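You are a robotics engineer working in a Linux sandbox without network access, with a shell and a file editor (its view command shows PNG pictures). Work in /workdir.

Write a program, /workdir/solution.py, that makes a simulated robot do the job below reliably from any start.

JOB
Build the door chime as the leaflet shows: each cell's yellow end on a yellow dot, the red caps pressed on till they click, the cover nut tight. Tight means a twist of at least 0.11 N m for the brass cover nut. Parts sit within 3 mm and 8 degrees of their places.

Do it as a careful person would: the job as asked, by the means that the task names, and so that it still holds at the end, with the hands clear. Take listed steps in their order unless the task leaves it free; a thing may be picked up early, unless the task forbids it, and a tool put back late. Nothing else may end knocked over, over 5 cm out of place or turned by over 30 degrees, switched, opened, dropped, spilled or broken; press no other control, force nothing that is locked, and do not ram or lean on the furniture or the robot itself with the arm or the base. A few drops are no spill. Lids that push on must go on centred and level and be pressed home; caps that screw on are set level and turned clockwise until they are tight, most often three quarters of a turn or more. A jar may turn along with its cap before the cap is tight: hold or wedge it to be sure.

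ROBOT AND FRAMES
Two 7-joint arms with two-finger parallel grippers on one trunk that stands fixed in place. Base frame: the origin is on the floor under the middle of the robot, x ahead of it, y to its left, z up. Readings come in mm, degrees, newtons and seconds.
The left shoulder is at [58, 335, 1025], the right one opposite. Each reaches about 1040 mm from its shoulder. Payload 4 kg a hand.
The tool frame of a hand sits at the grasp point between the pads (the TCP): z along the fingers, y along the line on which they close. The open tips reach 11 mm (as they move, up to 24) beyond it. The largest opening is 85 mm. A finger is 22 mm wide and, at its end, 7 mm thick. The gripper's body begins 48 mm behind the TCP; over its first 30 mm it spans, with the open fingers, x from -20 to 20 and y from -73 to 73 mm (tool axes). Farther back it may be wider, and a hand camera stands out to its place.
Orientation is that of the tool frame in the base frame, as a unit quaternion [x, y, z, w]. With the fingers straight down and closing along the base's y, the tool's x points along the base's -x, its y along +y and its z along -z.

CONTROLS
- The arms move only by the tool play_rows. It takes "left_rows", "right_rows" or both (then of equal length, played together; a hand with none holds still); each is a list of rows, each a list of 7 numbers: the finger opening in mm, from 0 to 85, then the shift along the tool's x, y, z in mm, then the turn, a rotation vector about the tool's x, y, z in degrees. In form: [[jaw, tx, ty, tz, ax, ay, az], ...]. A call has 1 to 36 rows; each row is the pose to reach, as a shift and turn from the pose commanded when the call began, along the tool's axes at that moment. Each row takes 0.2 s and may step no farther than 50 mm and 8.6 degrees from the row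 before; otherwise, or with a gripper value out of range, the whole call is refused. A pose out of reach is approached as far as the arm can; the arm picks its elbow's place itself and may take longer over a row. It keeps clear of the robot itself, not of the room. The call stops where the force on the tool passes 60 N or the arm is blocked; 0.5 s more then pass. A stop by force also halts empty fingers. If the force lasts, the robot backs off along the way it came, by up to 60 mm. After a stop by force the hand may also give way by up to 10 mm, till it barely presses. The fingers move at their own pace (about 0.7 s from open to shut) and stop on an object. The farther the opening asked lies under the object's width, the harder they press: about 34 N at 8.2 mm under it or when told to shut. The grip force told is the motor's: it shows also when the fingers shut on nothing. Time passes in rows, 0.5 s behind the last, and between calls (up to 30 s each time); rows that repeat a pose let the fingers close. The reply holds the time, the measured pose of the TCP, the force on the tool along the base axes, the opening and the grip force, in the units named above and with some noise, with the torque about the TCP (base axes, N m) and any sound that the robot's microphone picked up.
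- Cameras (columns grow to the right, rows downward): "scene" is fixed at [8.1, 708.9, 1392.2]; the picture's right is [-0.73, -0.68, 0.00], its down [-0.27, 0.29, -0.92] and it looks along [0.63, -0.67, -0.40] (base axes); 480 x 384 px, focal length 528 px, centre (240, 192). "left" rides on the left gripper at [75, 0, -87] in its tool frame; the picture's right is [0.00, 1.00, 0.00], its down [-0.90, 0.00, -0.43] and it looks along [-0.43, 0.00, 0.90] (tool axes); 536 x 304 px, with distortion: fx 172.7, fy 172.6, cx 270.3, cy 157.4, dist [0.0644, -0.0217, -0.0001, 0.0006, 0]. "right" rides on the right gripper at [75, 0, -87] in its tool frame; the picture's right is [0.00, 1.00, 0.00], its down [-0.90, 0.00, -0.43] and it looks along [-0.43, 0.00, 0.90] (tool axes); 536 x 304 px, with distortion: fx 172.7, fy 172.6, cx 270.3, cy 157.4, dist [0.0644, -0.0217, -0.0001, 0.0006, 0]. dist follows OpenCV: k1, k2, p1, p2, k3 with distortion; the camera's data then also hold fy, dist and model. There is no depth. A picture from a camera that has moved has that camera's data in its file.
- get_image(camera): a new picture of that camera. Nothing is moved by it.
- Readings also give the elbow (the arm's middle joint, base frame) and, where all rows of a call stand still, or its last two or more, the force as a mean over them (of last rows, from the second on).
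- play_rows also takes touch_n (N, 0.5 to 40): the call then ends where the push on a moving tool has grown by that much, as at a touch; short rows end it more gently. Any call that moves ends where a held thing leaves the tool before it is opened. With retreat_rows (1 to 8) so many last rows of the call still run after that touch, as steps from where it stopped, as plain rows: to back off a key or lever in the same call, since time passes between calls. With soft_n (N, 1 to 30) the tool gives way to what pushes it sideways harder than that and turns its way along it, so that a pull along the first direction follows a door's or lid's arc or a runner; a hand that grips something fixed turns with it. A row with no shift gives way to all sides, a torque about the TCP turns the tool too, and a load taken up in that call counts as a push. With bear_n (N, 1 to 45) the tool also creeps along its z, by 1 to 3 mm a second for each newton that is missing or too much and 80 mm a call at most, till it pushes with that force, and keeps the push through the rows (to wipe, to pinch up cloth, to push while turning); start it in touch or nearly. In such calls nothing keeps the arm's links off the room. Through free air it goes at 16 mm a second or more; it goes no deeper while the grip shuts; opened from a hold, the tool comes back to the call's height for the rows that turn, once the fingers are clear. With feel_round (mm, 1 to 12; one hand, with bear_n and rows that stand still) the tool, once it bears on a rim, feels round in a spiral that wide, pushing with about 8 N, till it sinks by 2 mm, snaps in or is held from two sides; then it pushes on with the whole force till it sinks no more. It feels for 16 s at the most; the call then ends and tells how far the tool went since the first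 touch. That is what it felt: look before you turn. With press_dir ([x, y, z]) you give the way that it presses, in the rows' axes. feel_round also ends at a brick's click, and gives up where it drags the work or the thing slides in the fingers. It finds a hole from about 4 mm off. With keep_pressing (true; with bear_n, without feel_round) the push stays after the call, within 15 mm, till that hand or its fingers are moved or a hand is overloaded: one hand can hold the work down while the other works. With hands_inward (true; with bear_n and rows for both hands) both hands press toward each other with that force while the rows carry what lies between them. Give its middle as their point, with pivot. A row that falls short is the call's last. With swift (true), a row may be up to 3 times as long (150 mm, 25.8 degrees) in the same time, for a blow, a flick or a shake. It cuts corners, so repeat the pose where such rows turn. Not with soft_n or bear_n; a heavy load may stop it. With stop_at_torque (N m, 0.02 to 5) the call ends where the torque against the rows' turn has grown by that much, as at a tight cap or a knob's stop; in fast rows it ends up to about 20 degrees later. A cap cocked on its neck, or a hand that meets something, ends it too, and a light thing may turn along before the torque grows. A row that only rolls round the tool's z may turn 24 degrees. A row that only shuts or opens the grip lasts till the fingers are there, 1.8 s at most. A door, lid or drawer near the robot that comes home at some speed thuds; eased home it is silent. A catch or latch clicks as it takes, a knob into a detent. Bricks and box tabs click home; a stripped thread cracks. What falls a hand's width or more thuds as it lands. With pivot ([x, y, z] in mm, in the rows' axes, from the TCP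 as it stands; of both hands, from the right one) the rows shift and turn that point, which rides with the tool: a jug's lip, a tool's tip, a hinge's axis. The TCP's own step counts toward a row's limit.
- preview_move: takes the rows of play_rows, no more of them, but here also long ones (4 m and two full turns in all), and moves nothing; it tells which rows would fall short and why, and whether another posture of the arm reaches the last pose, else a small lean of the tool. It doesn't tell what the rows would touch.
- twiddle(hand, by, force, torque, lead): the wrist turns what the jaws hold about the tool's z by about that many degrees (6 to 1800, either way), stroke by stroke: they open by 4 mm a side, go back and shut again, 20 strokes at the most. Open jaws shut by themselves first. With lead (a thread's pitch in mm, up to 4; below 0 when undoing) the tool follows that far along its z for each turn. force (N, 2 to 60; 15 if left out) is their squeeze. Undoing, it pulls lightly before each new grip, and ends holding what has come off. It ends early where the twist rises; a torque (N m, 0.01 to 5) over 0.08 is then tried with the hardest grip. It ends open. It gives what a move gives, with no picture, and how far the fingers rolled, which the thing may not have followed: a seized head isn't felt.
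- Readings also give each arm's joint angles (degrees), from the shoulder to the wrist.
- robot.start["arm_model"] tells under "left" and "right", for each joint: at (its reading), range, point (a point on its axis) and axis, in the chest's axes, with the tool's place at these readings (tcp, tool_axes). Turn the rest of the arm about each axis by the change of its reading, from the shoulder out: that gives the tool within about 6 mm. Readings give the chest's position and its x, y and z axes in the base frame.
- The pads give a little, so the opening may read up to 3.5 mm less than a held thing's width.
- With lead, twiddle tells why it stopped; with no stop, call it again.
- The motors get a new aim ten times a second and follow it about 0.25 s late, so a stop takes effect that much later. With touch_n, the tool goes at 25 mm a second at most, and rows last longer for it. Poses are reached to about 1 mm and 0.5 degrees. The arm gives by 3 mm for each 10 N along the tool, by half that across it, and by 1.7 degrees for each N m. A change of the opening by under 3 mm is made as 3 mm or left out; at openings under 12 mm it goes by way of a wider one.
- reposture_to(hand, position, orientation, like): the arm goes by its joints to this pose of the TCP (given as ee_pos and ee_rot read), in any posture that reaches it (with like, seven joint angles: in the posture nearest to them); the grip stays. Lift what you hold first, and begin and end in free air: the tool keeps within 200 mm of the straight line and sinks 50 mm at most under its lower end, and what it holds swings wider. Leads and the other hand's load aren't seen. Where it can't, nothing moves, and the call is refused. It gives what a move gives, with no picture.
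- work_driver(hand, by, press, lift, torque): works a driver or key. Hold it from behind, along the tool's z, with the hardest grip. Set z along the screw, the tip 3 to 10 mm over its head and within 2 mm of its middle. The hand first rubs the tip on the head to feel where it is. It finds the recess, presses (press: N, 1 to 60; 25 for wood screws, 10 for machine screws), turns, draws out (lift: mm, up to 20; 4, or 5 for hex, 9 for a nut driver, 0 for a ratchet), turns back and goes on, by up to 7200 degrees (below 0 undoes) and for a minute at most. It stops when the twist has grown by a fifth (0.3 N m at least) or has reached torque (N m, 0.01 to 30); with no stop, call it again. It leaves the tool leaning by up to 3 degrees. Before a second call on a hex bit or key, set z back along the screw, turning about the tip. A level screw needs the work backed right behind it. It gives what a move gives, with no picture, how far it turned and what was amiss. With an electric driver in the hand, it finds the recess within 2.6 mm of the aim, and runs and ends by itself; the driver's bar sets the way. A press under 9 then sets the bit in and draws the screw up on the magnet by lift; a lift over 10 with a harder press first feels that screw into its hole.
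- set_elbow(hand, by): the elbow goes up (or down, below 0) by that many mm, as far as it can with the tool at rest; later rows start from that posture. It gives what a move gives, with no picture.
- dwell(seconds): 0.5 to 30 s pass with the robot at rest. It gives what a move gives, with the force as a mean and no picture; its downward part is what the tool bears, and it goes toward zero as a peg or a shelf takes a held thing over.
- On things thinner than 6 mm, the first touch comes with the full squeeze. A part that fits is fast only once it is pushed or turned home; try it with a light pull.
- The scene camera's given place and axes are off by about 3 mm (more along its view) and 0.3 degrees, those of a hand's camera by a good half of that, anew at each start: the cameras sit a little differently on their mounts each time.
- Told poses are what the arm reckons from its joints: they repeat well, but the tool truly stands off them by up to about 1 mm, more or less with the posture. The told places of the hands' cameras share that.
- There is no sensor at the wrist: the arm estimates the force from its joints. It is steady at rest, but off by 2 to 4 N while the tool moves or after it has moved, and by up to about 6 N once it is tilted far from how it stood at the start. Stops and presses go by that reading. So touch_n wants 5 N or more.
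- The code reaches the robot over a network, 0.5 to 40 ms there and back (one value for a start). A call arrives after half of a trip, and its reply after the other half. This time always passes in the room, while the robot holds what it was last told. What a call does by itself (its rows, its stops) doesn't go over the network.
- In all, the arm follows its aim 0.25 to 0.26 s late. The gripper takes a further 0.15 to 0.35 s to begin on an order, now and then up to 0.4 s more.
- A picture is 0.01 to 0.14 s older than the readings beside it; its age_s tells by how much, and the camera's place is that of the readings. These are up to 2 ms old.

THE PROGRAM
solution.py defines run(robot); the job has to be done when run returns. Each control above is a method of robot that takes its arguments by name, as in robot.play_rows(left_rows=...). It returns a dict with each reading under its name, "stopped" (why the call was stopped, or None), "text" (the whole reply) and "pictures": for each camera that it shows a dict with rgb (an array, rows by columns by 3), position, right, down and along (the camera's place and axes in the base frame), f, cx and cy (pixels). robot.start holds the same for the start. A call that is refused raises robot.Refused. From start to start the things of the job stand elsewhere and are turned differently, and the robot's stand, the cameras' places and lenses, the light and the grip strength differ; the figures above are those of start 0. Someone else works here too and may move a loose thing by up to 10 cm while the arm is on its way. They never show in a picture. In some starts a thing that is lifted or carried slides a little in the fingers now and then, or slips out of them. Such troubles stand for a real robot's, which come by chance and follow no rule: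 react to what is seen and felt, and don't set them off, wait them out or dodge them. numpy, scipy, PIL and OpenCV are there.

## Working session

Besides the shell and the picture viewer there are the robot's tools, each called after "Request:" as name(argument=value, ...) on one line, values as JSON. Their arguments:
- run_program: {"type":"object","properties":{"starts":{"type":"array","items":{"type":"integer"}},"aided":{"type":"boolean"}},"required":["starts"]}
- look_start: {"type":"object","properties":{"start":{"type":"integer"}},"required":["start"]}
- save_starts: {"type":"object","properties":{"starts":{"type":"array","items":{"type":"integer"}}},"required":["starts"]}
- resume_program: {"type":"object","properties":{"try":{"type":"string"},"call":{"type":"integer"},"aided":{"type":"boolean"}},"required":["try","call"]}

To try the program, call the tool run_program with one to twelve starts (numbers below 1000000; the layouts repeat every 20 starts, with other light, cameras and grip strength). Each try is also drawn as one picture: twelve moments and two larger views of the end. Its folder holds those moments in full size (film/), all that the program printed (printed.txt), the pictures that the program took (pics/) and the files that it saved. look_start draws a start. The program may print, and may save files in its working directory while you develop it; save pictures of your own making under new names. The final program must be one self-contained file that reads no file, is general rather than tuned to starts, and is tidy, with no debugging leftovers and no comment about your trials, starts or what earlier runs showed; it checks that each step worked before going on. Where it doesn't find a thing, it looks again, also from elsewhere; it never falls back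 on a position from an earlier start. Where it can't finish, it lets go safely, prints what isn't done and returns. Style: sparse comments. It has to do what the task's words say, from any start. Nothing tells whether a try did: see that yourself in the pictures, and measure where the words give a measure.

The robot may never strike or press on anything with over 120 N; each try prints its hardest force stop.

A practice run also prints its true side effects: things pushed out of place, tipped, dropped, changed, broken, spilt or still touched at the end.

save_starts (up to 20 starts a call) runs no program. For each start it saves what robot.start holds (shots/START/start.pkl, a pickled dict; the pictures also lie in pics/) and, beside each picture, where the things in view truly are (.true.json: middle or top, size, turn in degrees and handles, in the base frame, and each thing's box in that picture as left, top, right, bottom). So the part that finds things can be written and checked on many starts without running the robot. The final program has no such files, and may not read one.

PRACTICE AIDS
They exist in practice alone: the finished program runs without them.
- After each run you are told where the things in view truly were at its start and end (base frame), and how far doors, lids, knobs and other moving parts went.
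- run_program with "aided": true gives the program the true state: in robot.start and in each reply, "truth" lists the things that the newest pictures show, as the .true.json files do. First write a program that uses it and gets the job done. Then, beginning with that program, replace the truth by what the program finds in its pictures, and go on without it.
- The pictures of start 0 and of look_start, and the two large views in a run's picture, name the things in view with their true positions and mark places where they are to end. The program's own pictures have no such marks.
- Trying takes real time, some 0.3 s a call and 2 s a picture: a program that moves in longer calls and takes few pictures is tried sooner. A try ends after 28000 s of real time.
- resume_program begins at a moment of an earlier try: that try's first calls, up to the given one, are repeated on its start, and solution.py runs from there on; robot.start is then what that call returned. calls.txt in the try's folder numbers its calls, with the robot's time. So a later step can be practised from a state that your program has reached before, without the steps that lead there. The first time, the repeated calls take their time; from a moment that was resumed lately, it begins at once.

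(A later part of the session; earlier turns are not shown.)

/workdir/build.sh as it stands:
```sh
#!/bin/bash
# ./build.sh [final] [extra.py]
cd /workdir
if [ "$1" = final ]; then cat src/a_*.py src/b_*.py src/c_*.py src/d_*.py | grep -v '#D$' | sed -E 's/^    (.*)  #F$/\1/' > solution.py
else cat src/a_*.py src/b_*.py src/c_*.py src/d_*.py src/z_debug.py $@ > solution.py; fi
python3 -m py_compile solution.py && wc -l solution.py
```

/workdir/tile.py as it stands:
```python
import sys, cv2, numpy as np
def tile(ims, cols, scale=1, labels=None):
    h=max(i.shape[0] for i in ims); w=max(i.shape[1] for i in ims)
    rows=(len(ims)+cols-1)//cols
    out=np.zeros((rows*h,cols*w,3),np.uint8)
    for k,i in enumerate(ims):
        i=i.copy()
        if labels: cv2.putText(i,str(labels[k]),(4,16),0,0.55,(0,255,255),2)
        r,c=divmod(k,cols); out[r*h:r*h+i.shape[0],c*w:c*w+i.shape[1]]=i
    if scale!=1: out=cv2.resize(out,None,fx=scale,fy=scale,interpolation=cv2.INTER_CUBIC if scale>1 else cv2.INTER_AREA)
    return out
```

```bash
cd /workdir && grep -n "RETRIEVE\|PUT BACK\|release\|60 N\|force" runs/038_start39/log.txt | cut -c1-280 | head -30; cat src/z_debug.py
```

```text
98:[ 227 c71] RETRIEVE cell 34.15 14.2 2.0 9.5 6.25 0.6 0.0 [-124.56   71.11   -0.45   -0.24    0.25   87.29]
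104:[ 238 c76] release 40.54 19.53 [-226.82  -49.4    34.09] 32.35 0.14 82.09
105:[ 238 c76] PUT BACK
107:[ 248 c78]     l at [-228.39  -48.08   38.2 ] yaw 18 tilt 0.3 err [-0.21  1.55  9.51] F [0.6 0.5 4.2] gap 0.0 19.7 j 17 16 4 109 -2 55 150 spl -4 {'touch_n': 7} stopped in row 9 (left hand): the force on the tool passed its limit at 60 N (the readings are from after the stop)
269:[ 502 c200] RETRIEVE clamp 5.62 14 2.0 1.5 19.75 6.0 0.0 [121.27 -33.94   8.16   0.2    5.83  -3.96]
275:[ 514 c205] release 303.0 0.0 [269.53 -69.41  38.25] 102.99 0.21 82.39
276:[ 514 c205] PUT BACK
353:[ 648 c262] RETRIEVE coil 48.4 30 2.08 16.09 -23.25 10.5 0.0 [134.73  90.72  -0.14  -0.46   0.75  62.69]
359:[ 661 c267] release 56.29 12.99 [150.   -98.48  39.1 ] 32.19 0.03 93.68
360:[ 661 c267] PUT BACK
375:[ 689 c279] RETRIEVE coil 3.12 62 3.0 4.0 -3.86 4.96 73.0 [148.64 -74.    -0.72  -0.02  -0.     2.95]
382:[ 706 c285] release 74.68 12.25 [ 25.   -95.41  30.66] 225.4 57.8 65.02
383:[ 706 c285] PUT BACK
644:[1270 c473] RETRIEVE cap 2.5 14 2 1.5 0.0 9.0 0.0 [-26.12 -44.5   27.45   0.     0.    14.81]
650:[1283 c478] release 46.15 16.5 [-25.   -95.03  26.65] 49.45 0.0 66.89
651:[1283 c478] PUT BACK
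728:[1435 c531] RETRIEVE cap 16.01 14 3.0 4.5 0.0 5.5 73.0 [-15.75  30.05  21.75   0.     0.   125.14]
735:[1469 c537] release 29.03 31.57 [-178.43  -55.     22.88] 111.51 58.07 50.99
736:[1469 c537] PUT BACK
820:[1669 c596] RETRIEVE cap 1.17 14 3.0 1.5 -3.0 8.5 73.0 [-156.09    2.2     1.57    0.      0.     79.66]
826:[1684 c601] release 23.08 41.82 [-198.53  -35.     22.77] 107.77 57.67 68.97
827:[1684 c601] PUT BACK
843:[1731 c613] RETRIEVE cap 7.03 14 3.0 1.5 -3.0 8.5 73.0 [-181.25  -34.     -0.56    0.      0.    -84.24]
849:[1745 c618] release 38.85 28.9 [-255.91  -48.87   22.96] 243.99 58.05 87.68
850:[1745 c618] PUT BACK


import pickle, time, sys
np.set_printoptions(precision=2, suppress=True, linewidth=220)
_t0 = time.time(); _n = [0, 0]; TAG = ['']; _f = open('log.txt', 'w')
def log(*a):
    print(f"[{time.time() - _t0:4.0f} c{_n[1]}]", *[round(float(x), 2) if isinstance(x, (float, np.floating)) else x for x in a], file=_f); _f.flush()
def keep(hand, reply, view):
    _n[0] += 1; _n[1] += 1
    d = dict(picture=reply["pictures"][hand.side], mount=hand.mount, tool=view.tool, gap=view.gap, wood=hand.wood, side=hand.side, chime=hand.chime, tag=TAG[0], truth=reply.get('truth'))
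    d['picture'] = dict(d['picture']); d['picture']['rgb'] = cv2.imencode('.png', np.ascontiguousarray(d['picture']['rgb']))[1].tobytes()
    pickle.dump(d, open(f"v{_n[0]:03d}.pkl", "wb")); view.n = _n[0]
    log(f"  view {_n[0]} {hand.side} {TAG[0]}")
def trace(hand, goal, reply, options):
    _n[1] += 1
    C = hand.chime if hand.chime is not None else np.eye(4)
    sound = [l for l in reply["text"].split("\n") if ':' not in l or not l.startswith(('time', 'left', 'right', 'chest', 'head pan', 'stops so far'))]
    log(f"    {hand.side[0]} at", (inv(C) @ hand.at)[:3, 3], f"yaw {yaw_of(hand.at):.0f} tilt {tilt_of(hand.at):.1f} err", C[:3, :3].T @ (hand.at[:3, 3] - goal[:3, 3]), "F", C[:3, :3].T @ hand.force, "gap", hand.gap, hand.squeeze,
        f"j {' '.join('%.0f' % a for a in reply[hand.side + '_joint angles'])} spl {hand.splay():.0f}", options or '', ' | '.join(s[:200].replace('the force on the tool changed by as much as was asked; the commanded pose now lies on the row\'s line, as far along as the tool got', 'TOUCH') for s in sound))
OFF = {}

STATE = None
import io, base64, zlib
class _P(pickle.Pickler):
    def persistent_id(self, o):
        if isinstance(o, Part): return o.name
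        if o is _robot[0]: return 'robot'
        if o is Hand: return 'Hand'
class _U(pickle.Unpickler):
    def persistent_load(self, n): return _robot[0] if n == 'robot' else Hand if n == 'Hand' else next(p for p in KIT if p.name == n)
_robot = [None]
def dump(job, left):
    _robot[0] = job.robot
    d = {k: v for k, v in vars(job).items() if k not in ('left', 'right', 'active', 'robot')}
    f = io.BytesIO(); _P(f).dump((left, d, vars(job.left), vars(job.right), job.active and job.active.side, list(_n)))
    open(f'state{_n[1]}.bin', 'wb').write(f.getvalue())
def restore(job):
    if STATE is None: return 0
    _robot[0] = job.robot
    left, d, l, r, a, n = _U(io.BytesIO(zlib.decompress(base64.b64decode(STATE)))).load()
    vars(job).update(d); vars(job.left).update(l); vars(job.right).update(r); job.active = a and getattr(job, a); _n[:] = n
    return left
_read0, _init0 = Hand.read, Hand.__init__
def _init(self, robot, side):
    if STATE is None: return _init0(self, robot, side)
    self.robot = robot
Hand.__init__ = _init
```

```bash
cd /workdir && sed -n 84,125p runs/038_start39/log.txt | cut -c1-300
```

```text
[ 209 c63]   view 23 left stray cell
[ 209 c63] chime [ 0.07 -0.41  0.12] 0.97 316 [0.07 0.04 0.03]
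[ 211 c63] located cell 0.48 0.8 152 [544.66 136.88 911.15] 0.25
[ 213 c64]     l at [-136.82   43.06  112.5 ] yaw -83 tilt 0.1 err [-0.44 -0.69  0.4 ] F [1.8 0.5 0.8] gap 84.9 0.2 j 58 37 66 80 -33 85 -90 spl -146  
[ 214 c65]   view 24 left stray cell
[ 217 c66]     l at [-123.19   60.75  111.9 ] yaw -173 tilt 0.2 err [ 0.03  0.35 -0.2 ] F [ 2.6 -1.5  1.3] gap 84.9 0.0 j 46 33 43 74 -22 81 -11 spl -90  
[ 218 c67]   view 25 left stray cell
[ 221 c68]     l at [-106.61   47.03  112.1 ] yaw 97 tilt 0.0 err [-0.03 -0.21  0.  ] F [ 0.6 -0.2  0.2] gap 84.9 0.0 j 38 29 22 75 -11 78 68 spl -43  
[ 222 c69]   view 26 left stray cell
[ 225 c70]     l at [-119.53   30.34  112.6 ] yaw 7 tilt 0.3 err [ 0.21 -0.26  0.5 ] F [2.5 0.9 0.5] gap 84.9 0.1 j 24 25 2 79 -1 75 150 spl 1  
[ 226 c71]   view 27 left stray cell
[ 226 c71] chime [ 2.31  0.64 -0.05] 0.89 94 [0.24 0.21 0.15]
[ 227 c71] located cell 0.55 0.67 123 [544.59 136.65 911.15] 0.31
[ 227 c71] resting -0.86 0.31 -0.14 0.63 True 184.65
[ 227 c71] RETRIEVE cell 34.15 14.2 2.0 9.5 6.25 0.6 0.0 [-124.56   71.11   -0.45   -0.24    0.25   87.29]
[ 231 c72]     l at [-123.35   77.18   59.3 ] yaw -3 tilt 0.3 err [-0.05 -0.18 -0.01] F [0.8 1.3 0.7] gap 21.6 0.0 j 22 33 1 76 -0 71 161 spl 3  
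[ 232 c73]     l at [-123.35   77.58   40.4 ] yaw -3 tilt 0.5 err [-0.05  0.22 -0.91] F [0.9 0.3 1.9] gap 21.6 0.1 j 21 34 0 77 -0 69 162 spl 3  
[ 233 c74]     l at [-122.85   76.98   32.9 ] yaw -3 tilt 0.5 err [ 0.45 -0.38  0.29] F [1.2 0.9 3.1] gap 21.6 0.1 j 21 35 0 78 -0 68 162 spl 3 {'touch_n': 7} 
[ 235 c75]     l at [-122.95   76.98   32.7 ] yaw -3 tilt 0.5 err [ 0.13 -0.19 -0.06] F [1.1 1.  3.3] gap 12.3 34.8 j 21 35 0 78 -0 68 162 spl 3  
[ 237 c76]     l at [-122.95   77.38   45.4 ] yaw -3 tilt 0.5 err [0.06 0.31 0.67] F [ 1.  -0.1 -0.6] gap 12.9 34.2 j 21 34 0 77 -0 69 162 spl 4  
[ 238 c76] release 40.54 19.53 [-226.82  -49.4    34.09] 32.35 0.14 82.09
[ 238 c76] PUT BACK
[ 244 c77]     l at [-228.99  -49.48   53.8 ] yaw 18 tilt 0.4 err [-0.81  0.15  0.11] F [ 1.7 -0.   1.1] gap 12.3 34.4 j 17 15 5 107 -2 59 150 spl -4  
[ 248 c78]     l at [-228.39  -48.08   38.2 ] yaw 18 tilt 0.3 err [-0.21  1.55  9.51] F [0.6 0.5 4.2] gap 0.0 19.7 j 17 16 4 109 -2 55 150 spl -4 {'touch_n': 7} stopped in row 9 (left hand): the force on the tool passed its limit at 60 N (the readings are from after the stop); the commanded pose is 
[ 250 c79]     l at [-224.5   -63.08  110.  ] yaw 16 tilt 0.5 err [-0.17 -0.56 -2.1 ] F [0.5 1.2 0.8] gap 85.2 0.0 j 17 10 3 102 -1 69 150 spl -1  
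[ 251 c80]   view 28 left stray cell
[ 254 c81]     l at [-213.79  -43.89  112.  ] yaw 106 tilt 0.4 err [ 0.16  0.13 -0.1 ] F [0.4 0.6 0.8] gap 85.2 0.0 j 25 12 12 98 -3 70 62 spl -13  
[ 254 c82]   view 29 left stray cell
[ 257 c83]     l at [-232.79  -33.78  112.1 ] yaw -164 tilt 0.2 err [-0.33 -0.14  0.  ] F [1.6 0.6 0.7] gap 85.2 0.1 j 35 14 28 98 -6 70 -21 spl -36  
[ 258 c84]   view 30 left stray cell
[ 261 c85]     l at [-243.09  -51.68  112.  ] yaw -74 tilt 0.2 err [-0.26  0.47 -0.1 ] F [ 1.1  1.2 -0.4] gap 85.2 0.1 j 48 12 44 102 -9 70 -107 spl -51  
[ 262 c86]   view 31 left stray cell
[ 263 c86] located cell 0.53 0.95 186 [418.7  241.72 910.92] 0.74
[ 263 c86] resting -1.08 0.74 -0.32 0.87 True 0.0
[ 263 c86] plan cell left 0.02 [-171.12   54.47    5.4 ] [ 0.   0.  27.5  0.   0.   0. ]
[ 270 c87]     l at [-200.58    4.71  102.2 ] yaw 119 tilt 0.1 err [-0.08  0.24 -0.25] F [ 0.2 -1.4  0.2] gap 24.0 0.0 j 24 19 12 91 -4 71 50 spl -17  
[ 274 c88]     l at [-169.86   54.4    65.3 ] yaw -1 tilt 0.1 err [0.29 0.15 0.1 ] F [ 0.7  0.8 -0.1] gap 24.0 0.0 j 10 29 -12 83 6 69 158 spl 30  
[ 275 c89]   view 32 left hover cell
[ 275 c89] seen [-2.17  0.75 -0.   -0.    0.    1.14] [0.859375]
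[ 276 c90]     l at [-171.16   51.8    46.7 ] yaw 0 tilt 0.3 err [-0.23 -0.29 -0.5 ] F [1.4 1.9 1.1] gap 24.0 0.1 j 10 30 -12 86 6 66 157 spl 30  
[ 277 c91]     l at [-170.86   51.9    32.1 ] yaw 0 tilt 0.2 err [ 0.07 -0.19 -0.4 ] F [1.1 1.2 2.4] gap 24.0 0.1 j 10 30 -12 87 7 63 156 spl 31 {'touch_n': 7} 
[ 279 c92]     l at [-171.06   51.9    32.6 ] yaw 0 tilt 0.4 err [-0.17 -0.09  0.3 ] F [0.4 0.9 2.4] gap 14.4 28.9 j 9 30 -12 88 7 63 157 spl 32  
```

```bash
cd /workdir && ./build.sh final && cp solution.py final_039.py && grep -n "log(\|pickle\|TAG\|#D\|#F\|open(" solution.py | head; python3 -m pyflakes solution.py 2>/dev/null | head
```

```text
1619 solution.py
111:    warm, yellow = np.log(r / g), np.log(g / b)
182:        hue = np.log(pixels[:, :2] / pixels[:, 1:])
189:        alike = usable & (np.abs(hue - np.log((guess[:2] + 4) / (guess[1:] + 4))) < [0.06, 0.2]).all(1)
543:        darker.append(np.log(rim[..., 0].mean() / max(middle[..., 0].mean(), 0.01) + 0.01))
```

Request:
run_program(starts=[80,81,82,83,84,85,86,87,88,89,90,91])

```text
start 80: the program ran to its end; ended at 935 s after 489 calls; force stops 0; side effects: none; picture: runs/039_start80/film.png
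truly, at the start (base frame, mm): rubber grommet middle [520.0, 269.0, 910.0], turned 10.0 degrees; green chime cell middle [626.0, 267.0, 917.0], turned -90.0 degrees; rubber grommet middle [568.0, 309.0, 910.0], turned -64.0 degrees; green chime cell middle [626.0, 222.0, 917.0], turned -90.0 degrees; rubber grommet middle [483.0, 90.0, 910.0], turned 18.0 degrees; green chime cell middle [626.0, 177.0, 917.0], turned -90.0 degrees; rubber grommet middle [481.0, 35.0, 910.0], turned 32.0 degrees; green chime cell middle [626.0, 132.0, 917.0], turned -90.0 degrees; long tone bar middle [592.0, -294.0, 919.0], turned -103.0 degrees; short tone bar middle [542.0, -283.0, 919.0], turned -103.0 degrees; blue cell clamp middle [495.0, -272.0, 921.0], turned -103.0 degrees; striker coil middle [663.0, -235.0, 920.0], turned -175.0 degrees; brown chime cover middle [783.0, -275.0, 930.0], turned -90.0 degrees; red push cap middle [690.0, 348.0, 911.0], turned -69.0 degrees; red push cap middle [466.0, -29.0, 911.0], turned 54.0 degrees; red push cap middle [496.0, 203.0, 911.0], turned 36.0 degrees
truly, at the end (base frame, mm): green chime cell middle [574.0, -44.0, 923.0], turned 89.0 degrees; green chime cell middle [574.0, -16.0, 923.0], turned -90.0 degrees; green chime cell middle [574.0, 13.0, 923.0], turned 90.0 degrees; green chime cell middle [574.0, 40.0, 923.0], turned -90.0 degrees; long tone bar middle [619.0, -31.0, 931.0], turned -90.0 degrees; short tone bar middle [529.0, -31.0, 931.0], turned -89.0 degrees; blue cell clamp middle [574.0, -1.0, 935.0], turned -90.0 degrees; striker coil middle [574.0, -121.0, 928.0], turned 90.0 degrees; brown chime cover middle [574.0, -31.0, 938.0], turned -90.0 degrees; red push cap middle [529.0, -71.0, 939.0], turned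 36.0 degrees; red push cap middle [619.0, 25.0, 939.0], turned 54.0 degrees; red push cap middle [619.0, -87.0, 939.0], turned 35.0 degrees; red push cap middle [529.0, 9.0, 939.0], turned 30.0 degrees; brass cover nut middle [574.0, -89.0, 959.0], turned 28.0 degrees; brass latch bolt middle [518.0, 390.0, 919.0], turned -90.0 degrees; steel thumb nut middle [518.0, 449.0, 912.0], turned -90.0 degrees
The chime is built.

start 81: the program ran to its end; ended at 887 s after 492 calls; force stops 0; side effects: none; picture: runs/039_start81/film.png
truly, at the start (base frame, mm): rubber grommet middle [442.0, 126.0, 910.0], turned -56.0 degrees; green chime cell middle [519.0, 209.0, 917.0], turned -91.0 degrees; rubber grommet middle [368.0, 5.0, 910.0], turned -29.0 degrees; green chime cell middle [518.0, 164.0, 917.0], turned -91.0 degrees; rubber grommet middle [386.0, 96.0, 910.0], turned 101.0 degrees; green chime cell middle [518.0, 119.0, 917.0], turned -91.0 degrees; rubber grommet middle [379.0, 158.0, 910.0], turned 21.0 degrees; green chime cell middle [517.0, 74.0, 917.0], turned -91.0 degrees; long tone bar middle [496.0, -344.0, 919.0], turned -94.0 degrees; short tone bar middle [445.0, -341.0, 919.0], turned -94.0 degrees; blue cell clamp middle [397.0, -338.0, 921.0], turned -94.0 degrees; striker coil middle [559.0, -252.0, 920.0], turned 41.0 degrees; brown chime cover middle [683.0, -333.0, 930.0], turned -89.0 degrees; red push cap middle [384.0, -31.0, 911.0], turned -37.0 degrees; red push cap middle [486.0, 272.0, 911.0], turned -145.0 degrees; red push cap middle [457.0, 77.0, 911.0], turned -60.0 degrees
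truly, at the end (base frame, mm): green chime cell middle [475.0, -97.0, 923.0], turned 90.0 degrees; green chime cell middle [475.0, -13.0, 923.0], turned -90.0 degrees; green chime cell middle [474.0, -69.0, 923.0], turned -90.0 degrees; green chime cell middle [475.0, -41.0, 923.0], turned 90.0 degrees; long tone bar middle [520.0, -84.0, 931.0], turned -90.0 degrees; short tone bar middle [430.0, -84.0, 931.0], turned -90.0 degrees; blue cell clamp middle [475.0, -54.0, 935.0], turned -90.0 degrees; striker coil middle [474.0, -174.0, 928.0], turned 89.0 degrees; brown chime cover middle [474.0, -85.0, 938.0], turned -90.0 degrees; red push cap middle [520.0, -29.0, 939.0], turned -36.0 degrees; red push cap middle [429.0, -124.0, 939.0], turned -161.0 degrees; red push cap middle [519.0, -141.0, 939.0], turned -59.0 degrees; red push cap middle [430.0, -44.0, 939.0], turned -143.0 degrees; brass cover nut middle [474.0, -142.0, 959.0], turned 57.0 degrees; brass latch bolt middle [418.0, 340.0, 919.0], turned -90.0 degrees; bar rest middle [446.0, -341.0, 911.0], turned -94.0 degrees
The chime is built.

start 82: the program ran to its end; ended at 873 s after 459 calls; force stops 0; side effects: none; picture: runs/039_start82/film.png
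truly, at the start (base frame, mm): rubber grommet middle [408.0, 123.0, 910.0], turned 49.0 degrees; green chime cell middle [476.0, 204.0, 917.0], turned -80.0 degrees; rubber grommet middle [441.0, 258.0, 910.0], turned 112.0 degrees; green chime cell middle [484.0, 159.0, 917.0], turned -80.0 degrees; rubber grommet middle [367.0, -54.0, 910.0], turned -108.0 degrees; green chime cell middle [492.0, 115.0, 917.0], turned -80.0 degrees; rubber grommet middle [384.0, -174.0, 910.0], turned -119.0 degrees; green chime cell middle [500.0, 71.0, 917.0], turned -80.0 degrees; long tone bar middle [517.0, -323.0, 919.0], turned -85.0 degrees; short tone bar middle [466.0, -327.0, 919.0], turned -85.0 degrees; blue cell clamp middle [418.0, -331.0, 921.0], turned -85.0 degrees; striker coil middle [569.0, -354.0, 920.0], turned -4.0 degrees; brown chime cover middle [676.0, -343.0, 930.0], turned -84.0 degrees; red push cap middle [574.0, 292.0, 911.0], turned -98.0 degrees; red push cap middle [387.0, 39.0, 911.0], turned -4.0 degrees; red push cap middle [409.0, 160.0, 911.0], turned 31.0 degrees
truly, at the end (base frame, mm): green chime cell middle [473.0, -11.0, 923.0], turned -90.0 degrees; green chime cell middle [474.0, -95.0, 923.0], turned 90.0 degrees; green chime cell middle [474.0, -38.0, 923.0], turned 90.0 degrees; green chime cell middle [473.0, -67.0, 923.0], turned -90.0 degrees; long tone bar middle [518.0, -82.0, 931.0], turned -90.0 degrees; short tone bar middle [428.0, -82.0, 931.0], turned -90.0 degrees; blue cell clamp middle [473.0, -52.0, 935.0], turned -90.0 degrees; striker coil middle [473.0, -172.0, 928.0], turned 90.0 degrees; brown chime cover middle [472.0, -83.0, 938.0], turned -90.0 degrees; red push cap middle [428.0, -122.0, 939.0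], turned -128.0 degrees; red push cap middle [518.0, -26.0, 939.0], turned -4.0 degrees; red push cap middle [518.0, -138.0, 939.0], turned 31.0 degrees; red push cap middle [428.0, -42.0, 939.0], turned -20.0 degrees; brass cover nut middle [473.0, -140.0, 959.0], turned -173.0 degrees; brass latch bolt middle [418.0, 340.0, 919.0], turned -90.0 degrees; steel thumb nut middle [418.0, 399.0, 912.0], turned -90.0 degrees
The chime is built.

start 83: the program ran to its end; ended at 919 s after 491 calls; force stops 0; side effects: none; picture: runs/039_start83/film.png
truly, at the start (base frame, mm): rubber grommet middle [369.0, 26.0, 910.0], turned -118.0 degrees; green chime cell middle [526.0, 218.0, 917.0], turned -90.0 degrees; rubber grommet middle [441.0, 216.0, 910.0], turned -164.0 degrees; green chime cell middle [526.0, 173.0, 917.0], turned -90.0 degrees; rubber grommet middle [484.0, 273.0, 910.0], turned -141.0 degrees; green chime cell middle [526.0, 128.0, 917.0], turned -90.0 degrees; rubber grommet middle [384.0, 75.0, 910.0], turned -35.0 degrees; green chime cell middle [526.0, 83.0, 917.0], turned -90.0 degrees; long tone bar middle [489.0, -328.0, 919.0], turned -97.0 degrees; short tone bar middle [438.0, -322.0, 919.0], turned -97.0 degrees; blue cell clamp middle [390.0, -317.0, 921.0], turned -97.0 degrees; striker coil middle [559.0, -273.0, 920.0], turned 98.0 degrees; brown chime cover middle [674.0, -335.0, 930.0], turned -89.0 degrees; red push cap middle [415.0, 154.0, 911.0], turned 124.0 degrees; red push cap middle [381.0, 144.0, 911.0], turned 11.0 degrees; red push cap middle [427.0, 69.0, 911.0], turned -139.0 degrees
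truly, at the end (base frame, mm): green chime cell middle [475.0, -96.0, 923.0], turned 90.0 degrees; green chime cell middle [475.0, -68.0, 923.0], turned -91.0 degrees; green chime cell middle [475.0, -12.0, 923.0], turned -90.0 degrees; green chime cell middle [475.0, -40.0, 923.0], turned 89.0 degrees; long tone bar middle [519.0, -84.0, 931.0], turned -90.0 degrees; short tone bar middle [429.0, -83.0, 931.0], turned -90.0 degrees; blue cell clamp middle [475.0, -54.0, 935.0], turned -90.0 degrees; striker coil middle [473.0, -173.0, 928.0], turned 89.0 degrees; brown chime cover middle [474.0, -84.0, 938.0], turned -91.0 degrees; red push cap middle [429.0, -43.0, 939.0], turned 120.0 degrees; red push cap middle [429.0, -123.0, 939.0], turned 11.0 degrees; red push cap middle [518.0, -140.0, 939.0], turned -140.0 degrees; red push cap middle [520.0, -28.0, 939.0], turned 51.0 degrees; brass cover nut middle [473.0, -142.0, 959.0], turned 177.0 degrees; brass latch bolt middle [418.0, 340.0, 919.0], turned -90.0 degrees; steel thumb nut middle [418.0, 399.0, 912.0], turned -90.0 degrees
The chime is built.

start 84: the program ran to its end; ended at 1005 s after 529 calls; force stops 0; side effects: none; picture: runs/039_start84/film.png
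truly, at the start (base frame, mm): rubber grommet middle [389.0, 36.0, 910.0], turned -134.0 degrees; green chime cell middle [499.0, 176.0, 917.0], turned -82.0 degrees; rubber grommet middle [383.0, -75.0, 910.0], turned 28.0 degrees; green chime cell middle [505.0, 131.0, 917.0], turned -82.0 degrees; rubber grommet middle [434.0, 68.0, 910.0], turned 109.0 degrees; green chime cell middle [512.0, 87.0, 917.0], turned -82.0 degrees; rubber grommet middle [433.0, 18.0, 910.0], turned -75.0 degrees; green chime cell middle [518.0, 42.0, 917.0], turned -82.0 degrees; long tone bar middle [506.0, -388.0, 919.0], turned -103.0 degrees; short tone bar middle [456.0, -376.0, 919.0], turned -103.0 degrees; blue cell clamp middle [409.0, -365.0, 921.0], turned -103.0 degrees; striker coil middle [580.0, -357.0, 920.0], turned -3.0 degrees; brown chime cover middle [685.0, -389.0, 930.0], turned -89.0 degrees; red push cap middle [403.0, 151.0, 911.0], turned 163.0 degrees; red push cap middle [547.0, 230.0, 911.0], turned 142.0 degrees; red push cap middle [411.0, 220.0, 911.0], turned -17.0 degrees
truly, at the end (base frame, mm): green chime cell middle [472.0, -63.0, 923.0], turned -91.0 degrees; long tone bar middle [516.0, -136.0, 931.0], turned -90.0 degrees; short tone bar middle [426.0, -134.0, 931.0], turned -90.0 degrees; blue cell clamp middle [471.0, -105.0, 935.0], turned -91.0 degrees; brown chime cover middle [471.0, -135.0, 938.0], turned -91.0 degrees; red push cap middle [426.0, -174.0, 939.0], turned 82.0 degrees; red push cap middle [517.0, -79.0, 939.0], turned 64.0 degrees; brass cover nut middle [471.0, -193.0, 959.0], turned 56.0 degrees; brass latch bolt middle [418.0, 290.0, 919.0], turned -90.0 degrees; steel thumb nut middle [418.0, 349.0, 912.0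], turned -90.0 degrees; bar rest middle [457.0, -376.0, 911.0], turned -103.0 degrees; black lock cover middle [502.0, 343.0, 920.0], turned -90.0 degrees; steel thumb nut middle [418.0, 405.0, 912.0], turned -90.0 degrees; cell rest middle [508.0, 109.0, 909.0], turned -82.0 degrees; key safe door middle [473.0, 554.0, 934.0], turned -90.0 degrees; guide book drawer middle [502.0, 400.0, 787.0], slid to 0.0 (shut 0.0, open 275.0)
truly, parts that move: guide book drawer slides from 0 (shut) to 275 (open) mm: 0 at the start, 0 to 0 on the way, 0 at the end
The chime is built.

start 85: the program ran to its end; ended at 932 s after 494 calls; force stops 0; side effects: none; picture: runs/039_start85/film.png
truly, at the start (base frame, mm): rubber grommet middle [371.0, 250.0, 910.0], turned -113.0 degrees; green chime cell middle [476.0, 218.0, 917.0], turned -90.0 degrees; rubber grommet middle [328.0, -148.0, 910.0], turned 48.0 degrees; green chime cell middle [476.0, 173.0, 917.0], turned -90.0 degrees; rubber grommet middle [397.0, 79.0, 910.0], turned -170.0 degrees; green chime cell middle [476.0, 128.0, 917.0], turned -90.0 degrees; rubber grommet middle [343.0, 62.0, 910.0], turned 178.0 degrees; green chime cell middle [476.0, 83.0, 917.0], turned -90.0 degrees; long tone bar middle [452.0, -333.0, 919.0], turned -85.0 degrees; short tone bar middle [401.0, -338.0, 919.0], turned -85.0 degrees; blue cell clamp middle [353.0, -342.0, 921.0], turned -85.0 degrees; striker coil middle [515.0, -272.0, 920.0], turned -167.0 degrees; brown chime cover middle [633.0, -325.0, 930.0], turned -90.0 degrees; red push cap middle [379.0, 185.0, 911.0], turned 94.0 degrees; red push cap middle [337.0, 278.0, 911.0], turned 169.0 degrees; red push cap middle [328.0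, -223.0, 911.0], turned 5.0 degrees
truly, at the end (base frame, mm): green chime cell middle [424.0, -65.0, 923.0], turned -91.0 degrees; green chime cell middle [424.0, -93.0, 923.0], turned 89.0 degrees; green chime cell middle [426.0, -9.0, 923.0], turned -91.0 degrees; green chime cell middle [426.0, -37.0, 923.0], turned 89.0 degrees; long tone bar middle [469.0, -81.0, 931.0], turned -91.0 degrees; short tone bar middle [379.0, -79.0, 931.0], turned -91.0 degrees; blue cell clamp middle [425.0, -50.0, 935.0], turned -91.0 degrees; striker coil middle [422.0, -170.0, 928.0], turned -91.0 degrees; brown chime cover middle [423.0, -81.0, 938.0], turned -91.0 degrees; red push cap middle [378.0, -119.0, 939.0], turned 93.0 degrees; red push cap middle [380.0, -39.0, 939.0], turned 167.0 degrees; red push cap middle [470.0, -25.0, 939.0], turned 4.0 degrees; red push cap middle [468.0, -137.0, 939.0], turned 160.0 degrees; brass cover nut middle [423.0, -138.0, 959.0], turned 91.0 degrees; brass latch bolt middle [368.0, 340.0, 919.0], turned -90.0 degrees; black lock cover middle [453.0, 390.0, 920.0], turned -90.0 degrees
The chime is built.

start 86: the program ran to its end; ended at 1015 s after 540 calls; force stops 0; side effects: none; picture: runs/039_start86/film.png
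truly, at the start (base frame, mm): rubber grommet middle [325.0, 128.0, 910.0], turned 131.0 degrees; green chime cell middle [453.0, 317.0, 917.0], turned -84.0 degrees; rubber grommet middle [333.0, -96.0, 910.0], turned -36.0 degrees; green chime cell middle [458.0, 272.0, 917.0], turned -84.0 degrees; rubber grommet middle [603.0, 379.0, 910.0], turned 51.0 degrees; green chime cell middle [463.0, 227.0, 917.0], turned -84.0 degrees; rubber grommet middle [344.0, 342.0, 910.0], turned 20.0 degrees; green chime cell middle [468.0, 183.0, 917.0], turned -84.0 degrees; long tone bar middle [477.0, -242.0, 919.0], turned -88.0 degrees; short tone bar middle [426.0, -244.0, 919.0], turned -88.0 degrees; blue cell clamp middle [378.0, -246.0, 921.0], turned -88.0 degrees; striker coil middle [520.0, -225.0, 920.0], turned 0.0 degrees; brown chime cover middle [620.0, -217.0, 930.0], turned -86.0 degrees; red push cap middle [358.0, 408.0, 911.0], turned -149.0 degrees; red push cap middle [342.0, 184.0, 911.0], turned 159.0 degrees; red push cap middle [429.0, 378.0, 911.0], turned 84.0 degrees
truly, at the end (base frame, mm): green chime cell middle [424.0, 5.0, 923.0], turned 90.0 degrees; green chime cell middle [423.0, 89.0, 923.0], turned -90.0 degrees; green chime cell middle [424.0, 61.0, 923.0], turned 90.0 degrees; green chime cell middle [423.0, 33.0, 923.0], turned -90.0 degrees; long tone bar middle [468.0, 18.0, 931.0], turned -90.0 degrees; short tone bar middle [378.0, 17.0, 931.0], turned -90.0 degrees; blue cell clamp middle [423.0, 47.0, 935.0], turned -90.0 degrees; striker coil middle [423.0, -73.0, 928.0], turned 90.0 degrees; brown chime cover middle [423.0, 16.0, 938.0], turned -90.0 degrees; red push cap middle [378.0, 57.0, 939.0], turned -179.0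 degrees; red push cap middle [468.0, -39.0, 939.0], turned 159.0 degrees; red push cap middle [378.0, -23.0, 939.0], turned 55.0 degrees; red push cap middle [468.0, 73.0, 939.0], turned -175.0 degrees; brass cover nut middle [423.0, -41.0, 959.0], turned 3.0 degrees; brass latch bolt middle [368.0, 440.0, 919.0], turned -90.0 degrees; black lock cover middle [453.0, 490.0, 920.0], turned -90.0 degrees
The chime is built.

start 87: the program ran to its end; ended at 916 s after 480 calls; force stops 0; side effects: none; picture: runs/039_start87/film.png
truly, at the start (base frame, mm): rubber grommet middle [680.0, 399.0, 910.0], turned 91.0 degrees; green chime cell middle [576.0, 317.0, 917.0], turned -90.0 degrees; rubber grommet middle [609.0, 371.0, 910.0], turned 14.0 degrees; green chime cell middle [576.0, 272.0, 917.0], turned -90.0 degrees; rubber grommet middle [428.0, 1.0, 910.0], turned 174.0 degrees; green chime cell middle [576.0, 227.0, 917.0], turned -90.0 degrees; rubber grommet middle [527.0, 368.0, 910.0], turned -160.0 degrees; green chime cell middle [576.0, 182.0, 917.0], turned -90.0 degrees; long tone bar middle [543.0, -215.0, 919.0], turned -96.0 degrees; short tone bar middle [492.0, -210.0, 919.0], turned -96.0 degrees; blue cell clamp middle [444.0, -206.0, 921.0], turned -96.0 degrees; striker coil middle [600.0, -275.0, 920.0], turned -5.0 degrees; brown chime cover middle [733.0, -225.0, 930.0], turned -90.0 degrees; red push cap middle [507.0, 244.0, 911.0], turned 133.0 degrees; red push cap middle [437.0, 285.0, 911.0], turned 131.0 degrees; red push cap middle [620.0, 429.0, 911.0], turned 155.0 degrees
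truly, at the end (base frame, mm): green chime cell middle [524.0, 6.0, 923.0], turned 90.0 degrees; green chime cell middle [524.0, 34.0, 923.0], turned -90.0 degrees; green chime cell middle [524.0, 62.0, 923.0], turned 91.0 degrees; green chime cell middle [524.0, 90.0, 923.0], turned -90.0 degrees; long tone bar middle [568.0, 19.0, 931.0], turned -90.0 degrees; short tone bar middle [478.0, 18.0, 931.0], turned -90.0 degrees; blue cell clamp middle [523.0, 48.0, 935.0], turned -90.0 degrees; striker coil middle [523.0, -72.0, 928.0], turned 90.0 degrees; brown chime cover middle [523.0, 19.0, 938.0], turned -89.0 degrees; red push cap middle [569.0, -37.0, 939.0], turned 133.0 degrees; red push cap middle [478.0, 58.0, 939.0], turned 116.0 degrees; red push cap middle [479.0, -22.0, 939.0], turned 124.0 degrees; red push cap middle [568.0, 75.0, 939.0], turned -20.0 degrees; brass cover nut middle [524.0, -39.0, 959.0], turned -159.0 degrees; brass latch bolt middle [468.0, 440.0, 919.0], turned -90.0 degrees; steel thumb nut middle [468.0, 499.0, 912.0], turned -90.0 degrees
The chime is built.

start 88: the program ran to its end; ended at 888 s after 477 calls; force stops 0; side effects: none; picture: runs/039_start88/film.png
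truly, at the start (base frame, mm): rubber grommet middle [416.0, 278.0, 910.0], turned -44.0 degrees; green chime cell middle [576.0, 267.0, 917.0], turned -90.0 degrees; rubber grommet middle [432.0, -23.0, 910.0], turned -25.0 degrees; green chime cell middle [576.0, 222.0, 917.0], turned -90.0 degrees; rubber grommet middle [515.0, 336.0, 910.0], turned 2.0 degrees; green chime cell middle [576.0, 177.0, 917.0], turned -90.0 degrees; rubber grommet middle [439.0, 121.0, 910.0], turned -169.0 degrees; green chime cell middle [576.0, 132.0, 917.0], turned -90.0 degrees; long tone bar middle [564.0, -299.0, 919.0], turned -90.0 degrees; short tone bar middle [513.0, -299.0, 919.0], turned -90.0 degrees; blue cell clamp middle [465.0, -300.0, 921.0], turned -90.0 degrees; striker coil middle [623.0, -256.0, 920.0], turned 143.0 degrees; brown chime cover middle [734.0, -271.0, 930.0], turned -90.0 degrees; red push cap middle [509.0, 171.0, 911.0], turned 37.0 degrees; red push cap middle [484.0, 335.0, 911.0], turned 19.0 degrees; red push cap middle [431.0, 89.0, 911.0], turned 102.0 degrees
truly, at the end (base frame, mm): green chime cell middle [525.0, -46.0, 923.0], turned 91.0 degrees; green chime cell middle [524.0, 10.0, 923.0], turned 91.0 degrees; green chime cell middle [525.0, -18.0, 923.0], turned -89.0 degrees; green chime cell middle [524.0, 38.0, 923.0], turned -90.0 degrees; long tone bar middle [569.0, -33.0, 931.0], turned -89.0 degrees; short tone bar middle [479.0, -33.0, 931.0], turned -89.0 degrees; blue cell clamp middle [524.0, -3.0, 935.0], turned -89.0 degrees; striker coil middle [525.0, -123.0, 928.0], turned 91.0 degrees; brown chime cover middle [525.0, -34.0, 938.0], turned -90.0 degrees; red push cap middle [570.0, -89.0, 939.0], turned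 33.0 degrees; red push cap middle [479.0, 6.0, 939.0], turned 4.0 degrees; red push cap middle [569.0, 23.0, 939.0], turned 102.0 degrees; red push cap middle [480.0, -74.0, 939.0], turned 137.0 degrees; brass cover nut middle [525.0, -91.0, 959.0], turned -45.0 degrees; brass latch bolt middle [468.0, 390.0, 919.0], turned -90.0 degrees; steel thumb nut middle [468.0, 449.0, 912.0], turned -90.0 degrees
The chime is built.

start 89: the program ran to its end; ended at 937 s after 498 calls; force stops 0; side effects: none; picture: runs/039_start89/film.png
truly, at the start (base frame, mm): rubber grommet middle [413.0, 91.0, 910.0], turned 77.0 degrees; green chime cell middle [471.0, 156.0, 917.0], turned -86.0 degrees; rubber grommet middle [379.0, 84.0, 910.0], turned -112.0 degrees; green chime cell middle [475.0, 111.0, 917.0], turned -86.0 degrees; rubber grommet middle [333.0, -93.0, 910.0], turned 102.0 degrees; green chime cell middle [478.0, 66.0, 917.0], turned -86.0 degrees; rubber grommet middle [415.0, 29.0, 910.0], turned 12.0 degrees; green chime cell middle [481.0, 22.0, 917.0], turned -86.0 degrees; long tone bar middle [443.0, -389.0, 919.0], turned -92.0 degrees; short tone bar middle [392.0, -387.0, 919.0], turned -92.0 degrees; blue cell clamp middle [344.0, -386.0, 921.0], turned -92.0 degrees; striker coil middle [506.0, -311.0, 920.0], turned 74.0 degrees; brown chime cover middle [637.0, -378.0, 930.0], turned -91.0 degrees; red push cap middle [398.0, 240.0, 911.0], turned 3.0 degrees; red push cap middle [310.0, 13.0, 911.0], turned 106.0 degrees; red push cap middle [368.0, 177.0, 911.0], turned -160.0 degrees
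truly, at the end (base frame, mm): green chime cell middle [424.0, -60.0, 923.0], turned -90.0 degrees; green chime cell middle [424.0, -88.0, 923.0], turned 90.0 degrees; green chime cell middle [422.0, -115.0, 923.0], turned -90.0 degrees; green chime cell middle [423.0, -143.0, 923.0], turned 89.0 degrees; long tone bar middle [468.0, -131.0, 931.0], turned -90.0 degrees; short tone bar middle [378.0, -131.0, 931.0], turned -90.0 degrees; blue cell clamp middle [424.0, -101.0, 935.0], turned -90.0 degrees; striker coil middle [423.0, -221.0, 928.0], turned 90.0 degrees; brown chime cover middle [423.0, -131.0, 938.0], turned -90.0 degrees; red push cap middle [378.0, -171.0, 939.0], turned 3.0 degrees; red push cap middle [468.0, -75.0, 939.0], turned 106.0 degrees; red push cap middle [378.0, -91.0, 939.0], turned -161.0 degrees; red push cap middle [468.0, -187.0, 939.0], turned -30.0 degrees; brass cover nut middle [423.0, -189.0, 959.0], turned 158.0 degrees; brass latch bolt middle [368.0, 290.0, 919.0], turned -90.0 degrees; black lock cover middle [453.0, 340.0, 920.0], turned -90.0 degrees
The chime is built.

start 90: the program ran to its end; ended at 987 s after 529 calls; force stops 0; side effects: none; picture: runs/039_start90/film.png
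truly, at the start (base frame, mm): rubber grommet middle [500.0, 172.0, 910.0], turned 26.0 degrees; green chime cell middle [564.0, 295.0, 917.0], turned -86.0 degrees; rubber grommet middle [660.0, 356.0, 910.0], turned -59.0 degrees; green chime cell middle [567.0, 250.0, 917.0], turned -86.0 degrees; rubber grommet middle [452.0, 318.0, 910.0], turned -78.0 degrees; green chime cell middle [571.0, 205.0, 917.0], turned -86.0 degrees; rubber grommet middle [507.0, 307.0, 910.0], turned 108.0 degrees; green chime cell middle [574.0, 160.0, 917.0], turned -86.0 degrees; long tone bar middle [547.0, -270.0, 919.0], turned -86.0 degrees; short tone bar middle [496.0, -274.0, 919.0], turned -86.0 degrees; blue cell clamp middle [448.0, -277.0, 921.0], turned -86.0 degrees; striker coil middle [619.0, -249.0, 920.0], turned 35.0 degrees; brown chime cover middle [733.0, -275.0, 930.0], turned -90.0 degrees; red push cap middle [484.0, 266.0, 911.0], turned 41.0 degrees; red push cap middle [426.0, 67.0, 911.0], turned 76.0 degrees; red push cap middle [652.0, 314.0, 911.0], turned -161.0 degrees
truly, at the end (base frame, mm): green chime cell middle [523.0, -44.0, 923.0], turned 90.0 degrees; green chime cell middle [522.0, -16.0, 923.0], turned -90.0 degrees; green chime cell middle [523.0, 40.0, 923.0], turned -90.0 degrees; green chime cell middle [523.0, 12.0, 923.0], turned 90.0 degrees; long tone bar middle [567.0, -32.0, 931.0], turned -91.0 degrees; short tone bar middle [477.0, -31.0, 931.0], turned -90.0 degrees; blue cell clamp middle [522.0, -2.0, 935.0], turned -90.0 degrees; striker coil middle [521.0, -122.0, 928.0], turned 89.0 degrees; brown chime cover middle [522.0, -31.0, 938.0], turned -90.0 degrees; red push cap middle [477.0, 9.0, 939.0], turned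 41.0 degrees; red push cap middle [567.0, 24.0, 939.0], turned 75.0 degrees; red push cap middle [477.0, -71.0, 939.0], turned 19.0 degrees; red push cap middle [566.0, -88.0, 939.0], turned -157.0 degrees; brass cover nut middle [521.0, -89.0, 959.0], turned 54.0 degrees; brass latch bolt middle [468.0, 390.0, 919.0], turned -90.0 degrees; steel thumb nut middle [468.0, 449.0, 912.0], turned -90.0 degrees
The chime is built.

start 91: the program ran to its end; ended at 871 s after 467 calls; force stops 0; side effects: none; picture: runs/039_start91/film.png
truly, at the start (base frame, mm): rubber grommet middle [451.0, 228.0, 910.0], turned 153.0 degrees; green chime cell middle [521.0, 253.0, 917.0], turned -89.0 degrees; rubber grommet middle [467.0, 68.0, 910.0], turned -175.0 degrees; green chime cell middle [522.0, 208.0, 917.0], turned -89.0 degrees; rubber grommet middle [432.0, 148.0, 910.0], turned -123.0 degrees; green chime cell middle [523.0, 163.0, 917.0], turned -89.0 degrees; rubber grommet middle [396.0, 115.0, 910.0], turned -51.0 degrees; green chime cell middle [524.0, 118.0, 917.0], turned -89.0 degrees; long tone bar middle [487.0, -347.0, 919.0], turned -95.0 degrees; short tone bar middle [437.0, -342.0, 919.0], turned -95.0 degrees; blue cell clamp middle [389.0, -338.0, 921.0], turned -95.0 degrees; striker coil middle [570.0, -273.0, 920.0], turned -123.0 degrees; brown chime cover middle [684.0, -337.0, 930.0], turned -89.0 degrees; red push cap middle [423.0, 64.0, 911.0], turned 159.0 degrees; red push cap middle [372.0, 271.0, 911.0], turned -27.0 degrees; red push cap middle [357.0, 22.0, 911.0], turned -86.0 degrees
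truly, at the end (base frame, mm): green chime cell middle [474.0, -36.0, 923.0], turned 90.0 degrees; green chime cell middle [474.0, -9.0, 923.0], turned -90.0 degrees; green chime cell middle [474.0, -92.0, 923.0], turned 89.0 degrees; green chime cell middle [473.0, -64.0, 923.0], turned -90.0 degrees; long tone bar middle [519.0, -80.0, 931.0], turned -90.0 degrees; short tone bar middle [429.0, -80.0, 931.0], turned -90.0 degrees; blue cell clamp middle [474.0, -50.0, 935.0], turned -90.0 degrees; striker coil middle [473.0, -170.0, 928.0], turned -90.0 degrees; brown chime cover middle [474.0, -80.0, 938.0], turned -90.0 degrees; red push cap middle [519.0, -136.0, 939.0], turned 159.0 degrees; red push cap middle [429.0, -120.0, 939.0], turned -27.0 degrees; red push cap middle [519.0, -24.0, 939.0], turned -86.0 degrees; red push cap middle [429.0, -40.0, 939.0], turned -116.0 degrees; brass cover nut middle [474.0, -138.0, 959.0], turned 44.0 degrees; brass latch bolt middle [418.0, 340.0, 919.0], turned -90.0 degrees; steel thumb nut middle [418.0, 399.0, 912.0], turned -90.0 degrees
The chime is built.
```

View /workdir/runs/039_start84/film.png

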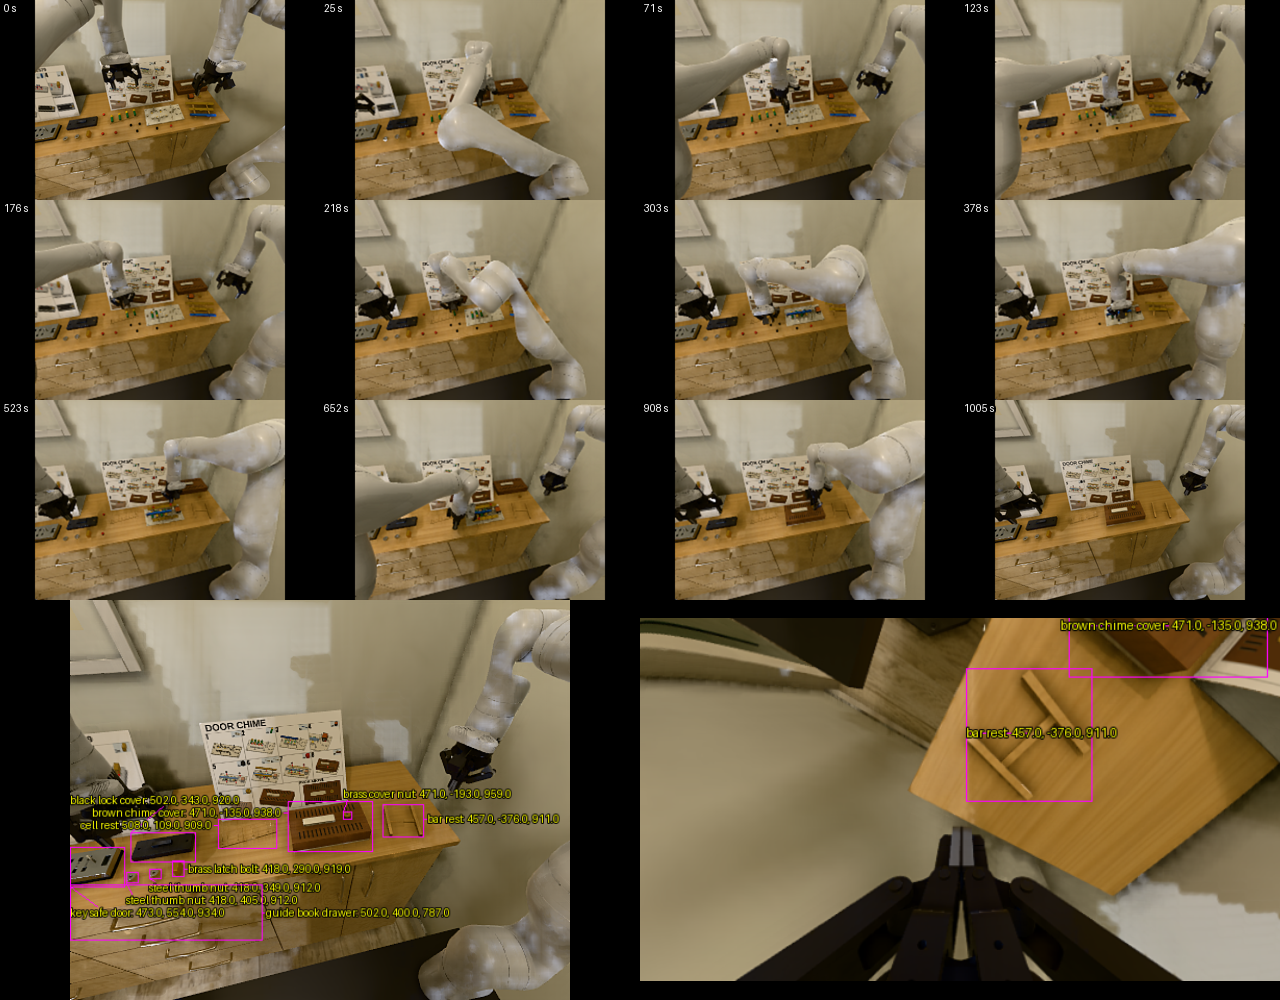

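```bash
cd /workdir && ls runs/039_start84 runs/039_start84/film && ls runs/039_start84/pics | wc -l && head -5 runs/039_start84/calls.txt | cut -c1-300 && tail -5 runs/039_start84/calls.txt | cut -c1-300; for s in 80 81 82 83 84 85 86 87 88 89 90 91; do echo $s pics $(ls runs/039_start$s/pics/*.png | wc -l) twiddles $(grep -c twiddle runs/039_start$s/calls.txt); done
```

```text
runs/039_start84:
calls.txt
film
film.png
pics
printed.txt
solution.py

runs/039_start84/film:
00_0s.png
01_25s.png
02_71s.png
03_123s.png
04_176s.png
05_218s.png
06_303s.png
07_378s.png
08_523s.png
09_652s.png
10_908s.png
11_1005s.png
152
1 3.1 s play_rows
2 4.5 s set_elbow
3 6.6 s play_rows
4 6.6 s get_image
5 8.7 s play_rows
525 996.5 s play_rows
526 999.1 s play_rows
527 1001.5 s play_rows
528 1002.4 s play_rows
529 1004.8 s play_rows
80 pics 62 twiddles 4
81 pics 62 twiddles 4
82 pics 62 twiddles 4
83 pics 64 twiddles 4
84 pics 76 twiddles 4
85 pics 62 twiddles 4
86 pics 80 twiddles 4
87 pics 62 twiddles 4
88 pics 63 twiddles 4
89 pics 72 twiddles 4
90 pics 73 twiddles 4
91 pics 62 twiddles 4
```

```bash
cd /workdir && cat > t70.py <<'E'
import glob,sys,cv2,numpy as np
from tile import tile
run=sys.argv[1]; ims=[]; names=[]
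for d in sorted(glob.glob(f'runs/{run}_start*')):
    fs=sorted(glob.glob(d+'/pics/*.png'))
    best=None
    for f in fs[::-1]:
        im=cv2.imread(f)
        if im.shape[1]!=536: continue
        b,g,r=[im[...,i].astype(float) for i in range(3)]
        blue=((b>1.6*r)&(b>1.2*g)&(b>50))[:200,150:390].sum()
        if blue>700: best=f; break
    im=cv2.imread(best)[::-1,::-1][95:304,128:408]
    ims.append(cv2.resize(im,None,fx=1.5,fy=1.5,interpolation=cv2.INTER_CUBIC)); names.append(int(d.split('start')[1]))
    print(d,best.split('/')[-1],len(fs))
cv2.imwrite('mine/o.png',tile(ims,4,1,names))
E
python3 t70.py 039
```

```text
runs/039_start80 450_right.png 62
runs/039_start81 440_right.png 62
runs/039_start82 419_right.png 62
runs/039_start83 453_right.png 64
runs/039_start84 490_right.png 76
runs/039_start85 445_right.png 62
runs/039_start86 439_right.png 80
runs/039_start87 441_right.png 62
runs/039_start88 441_right.png 63
runs/039_start89 460_right.png 72
runs/039_start90 484_right.png 73
runs/039_start91 430_right.png 62
```

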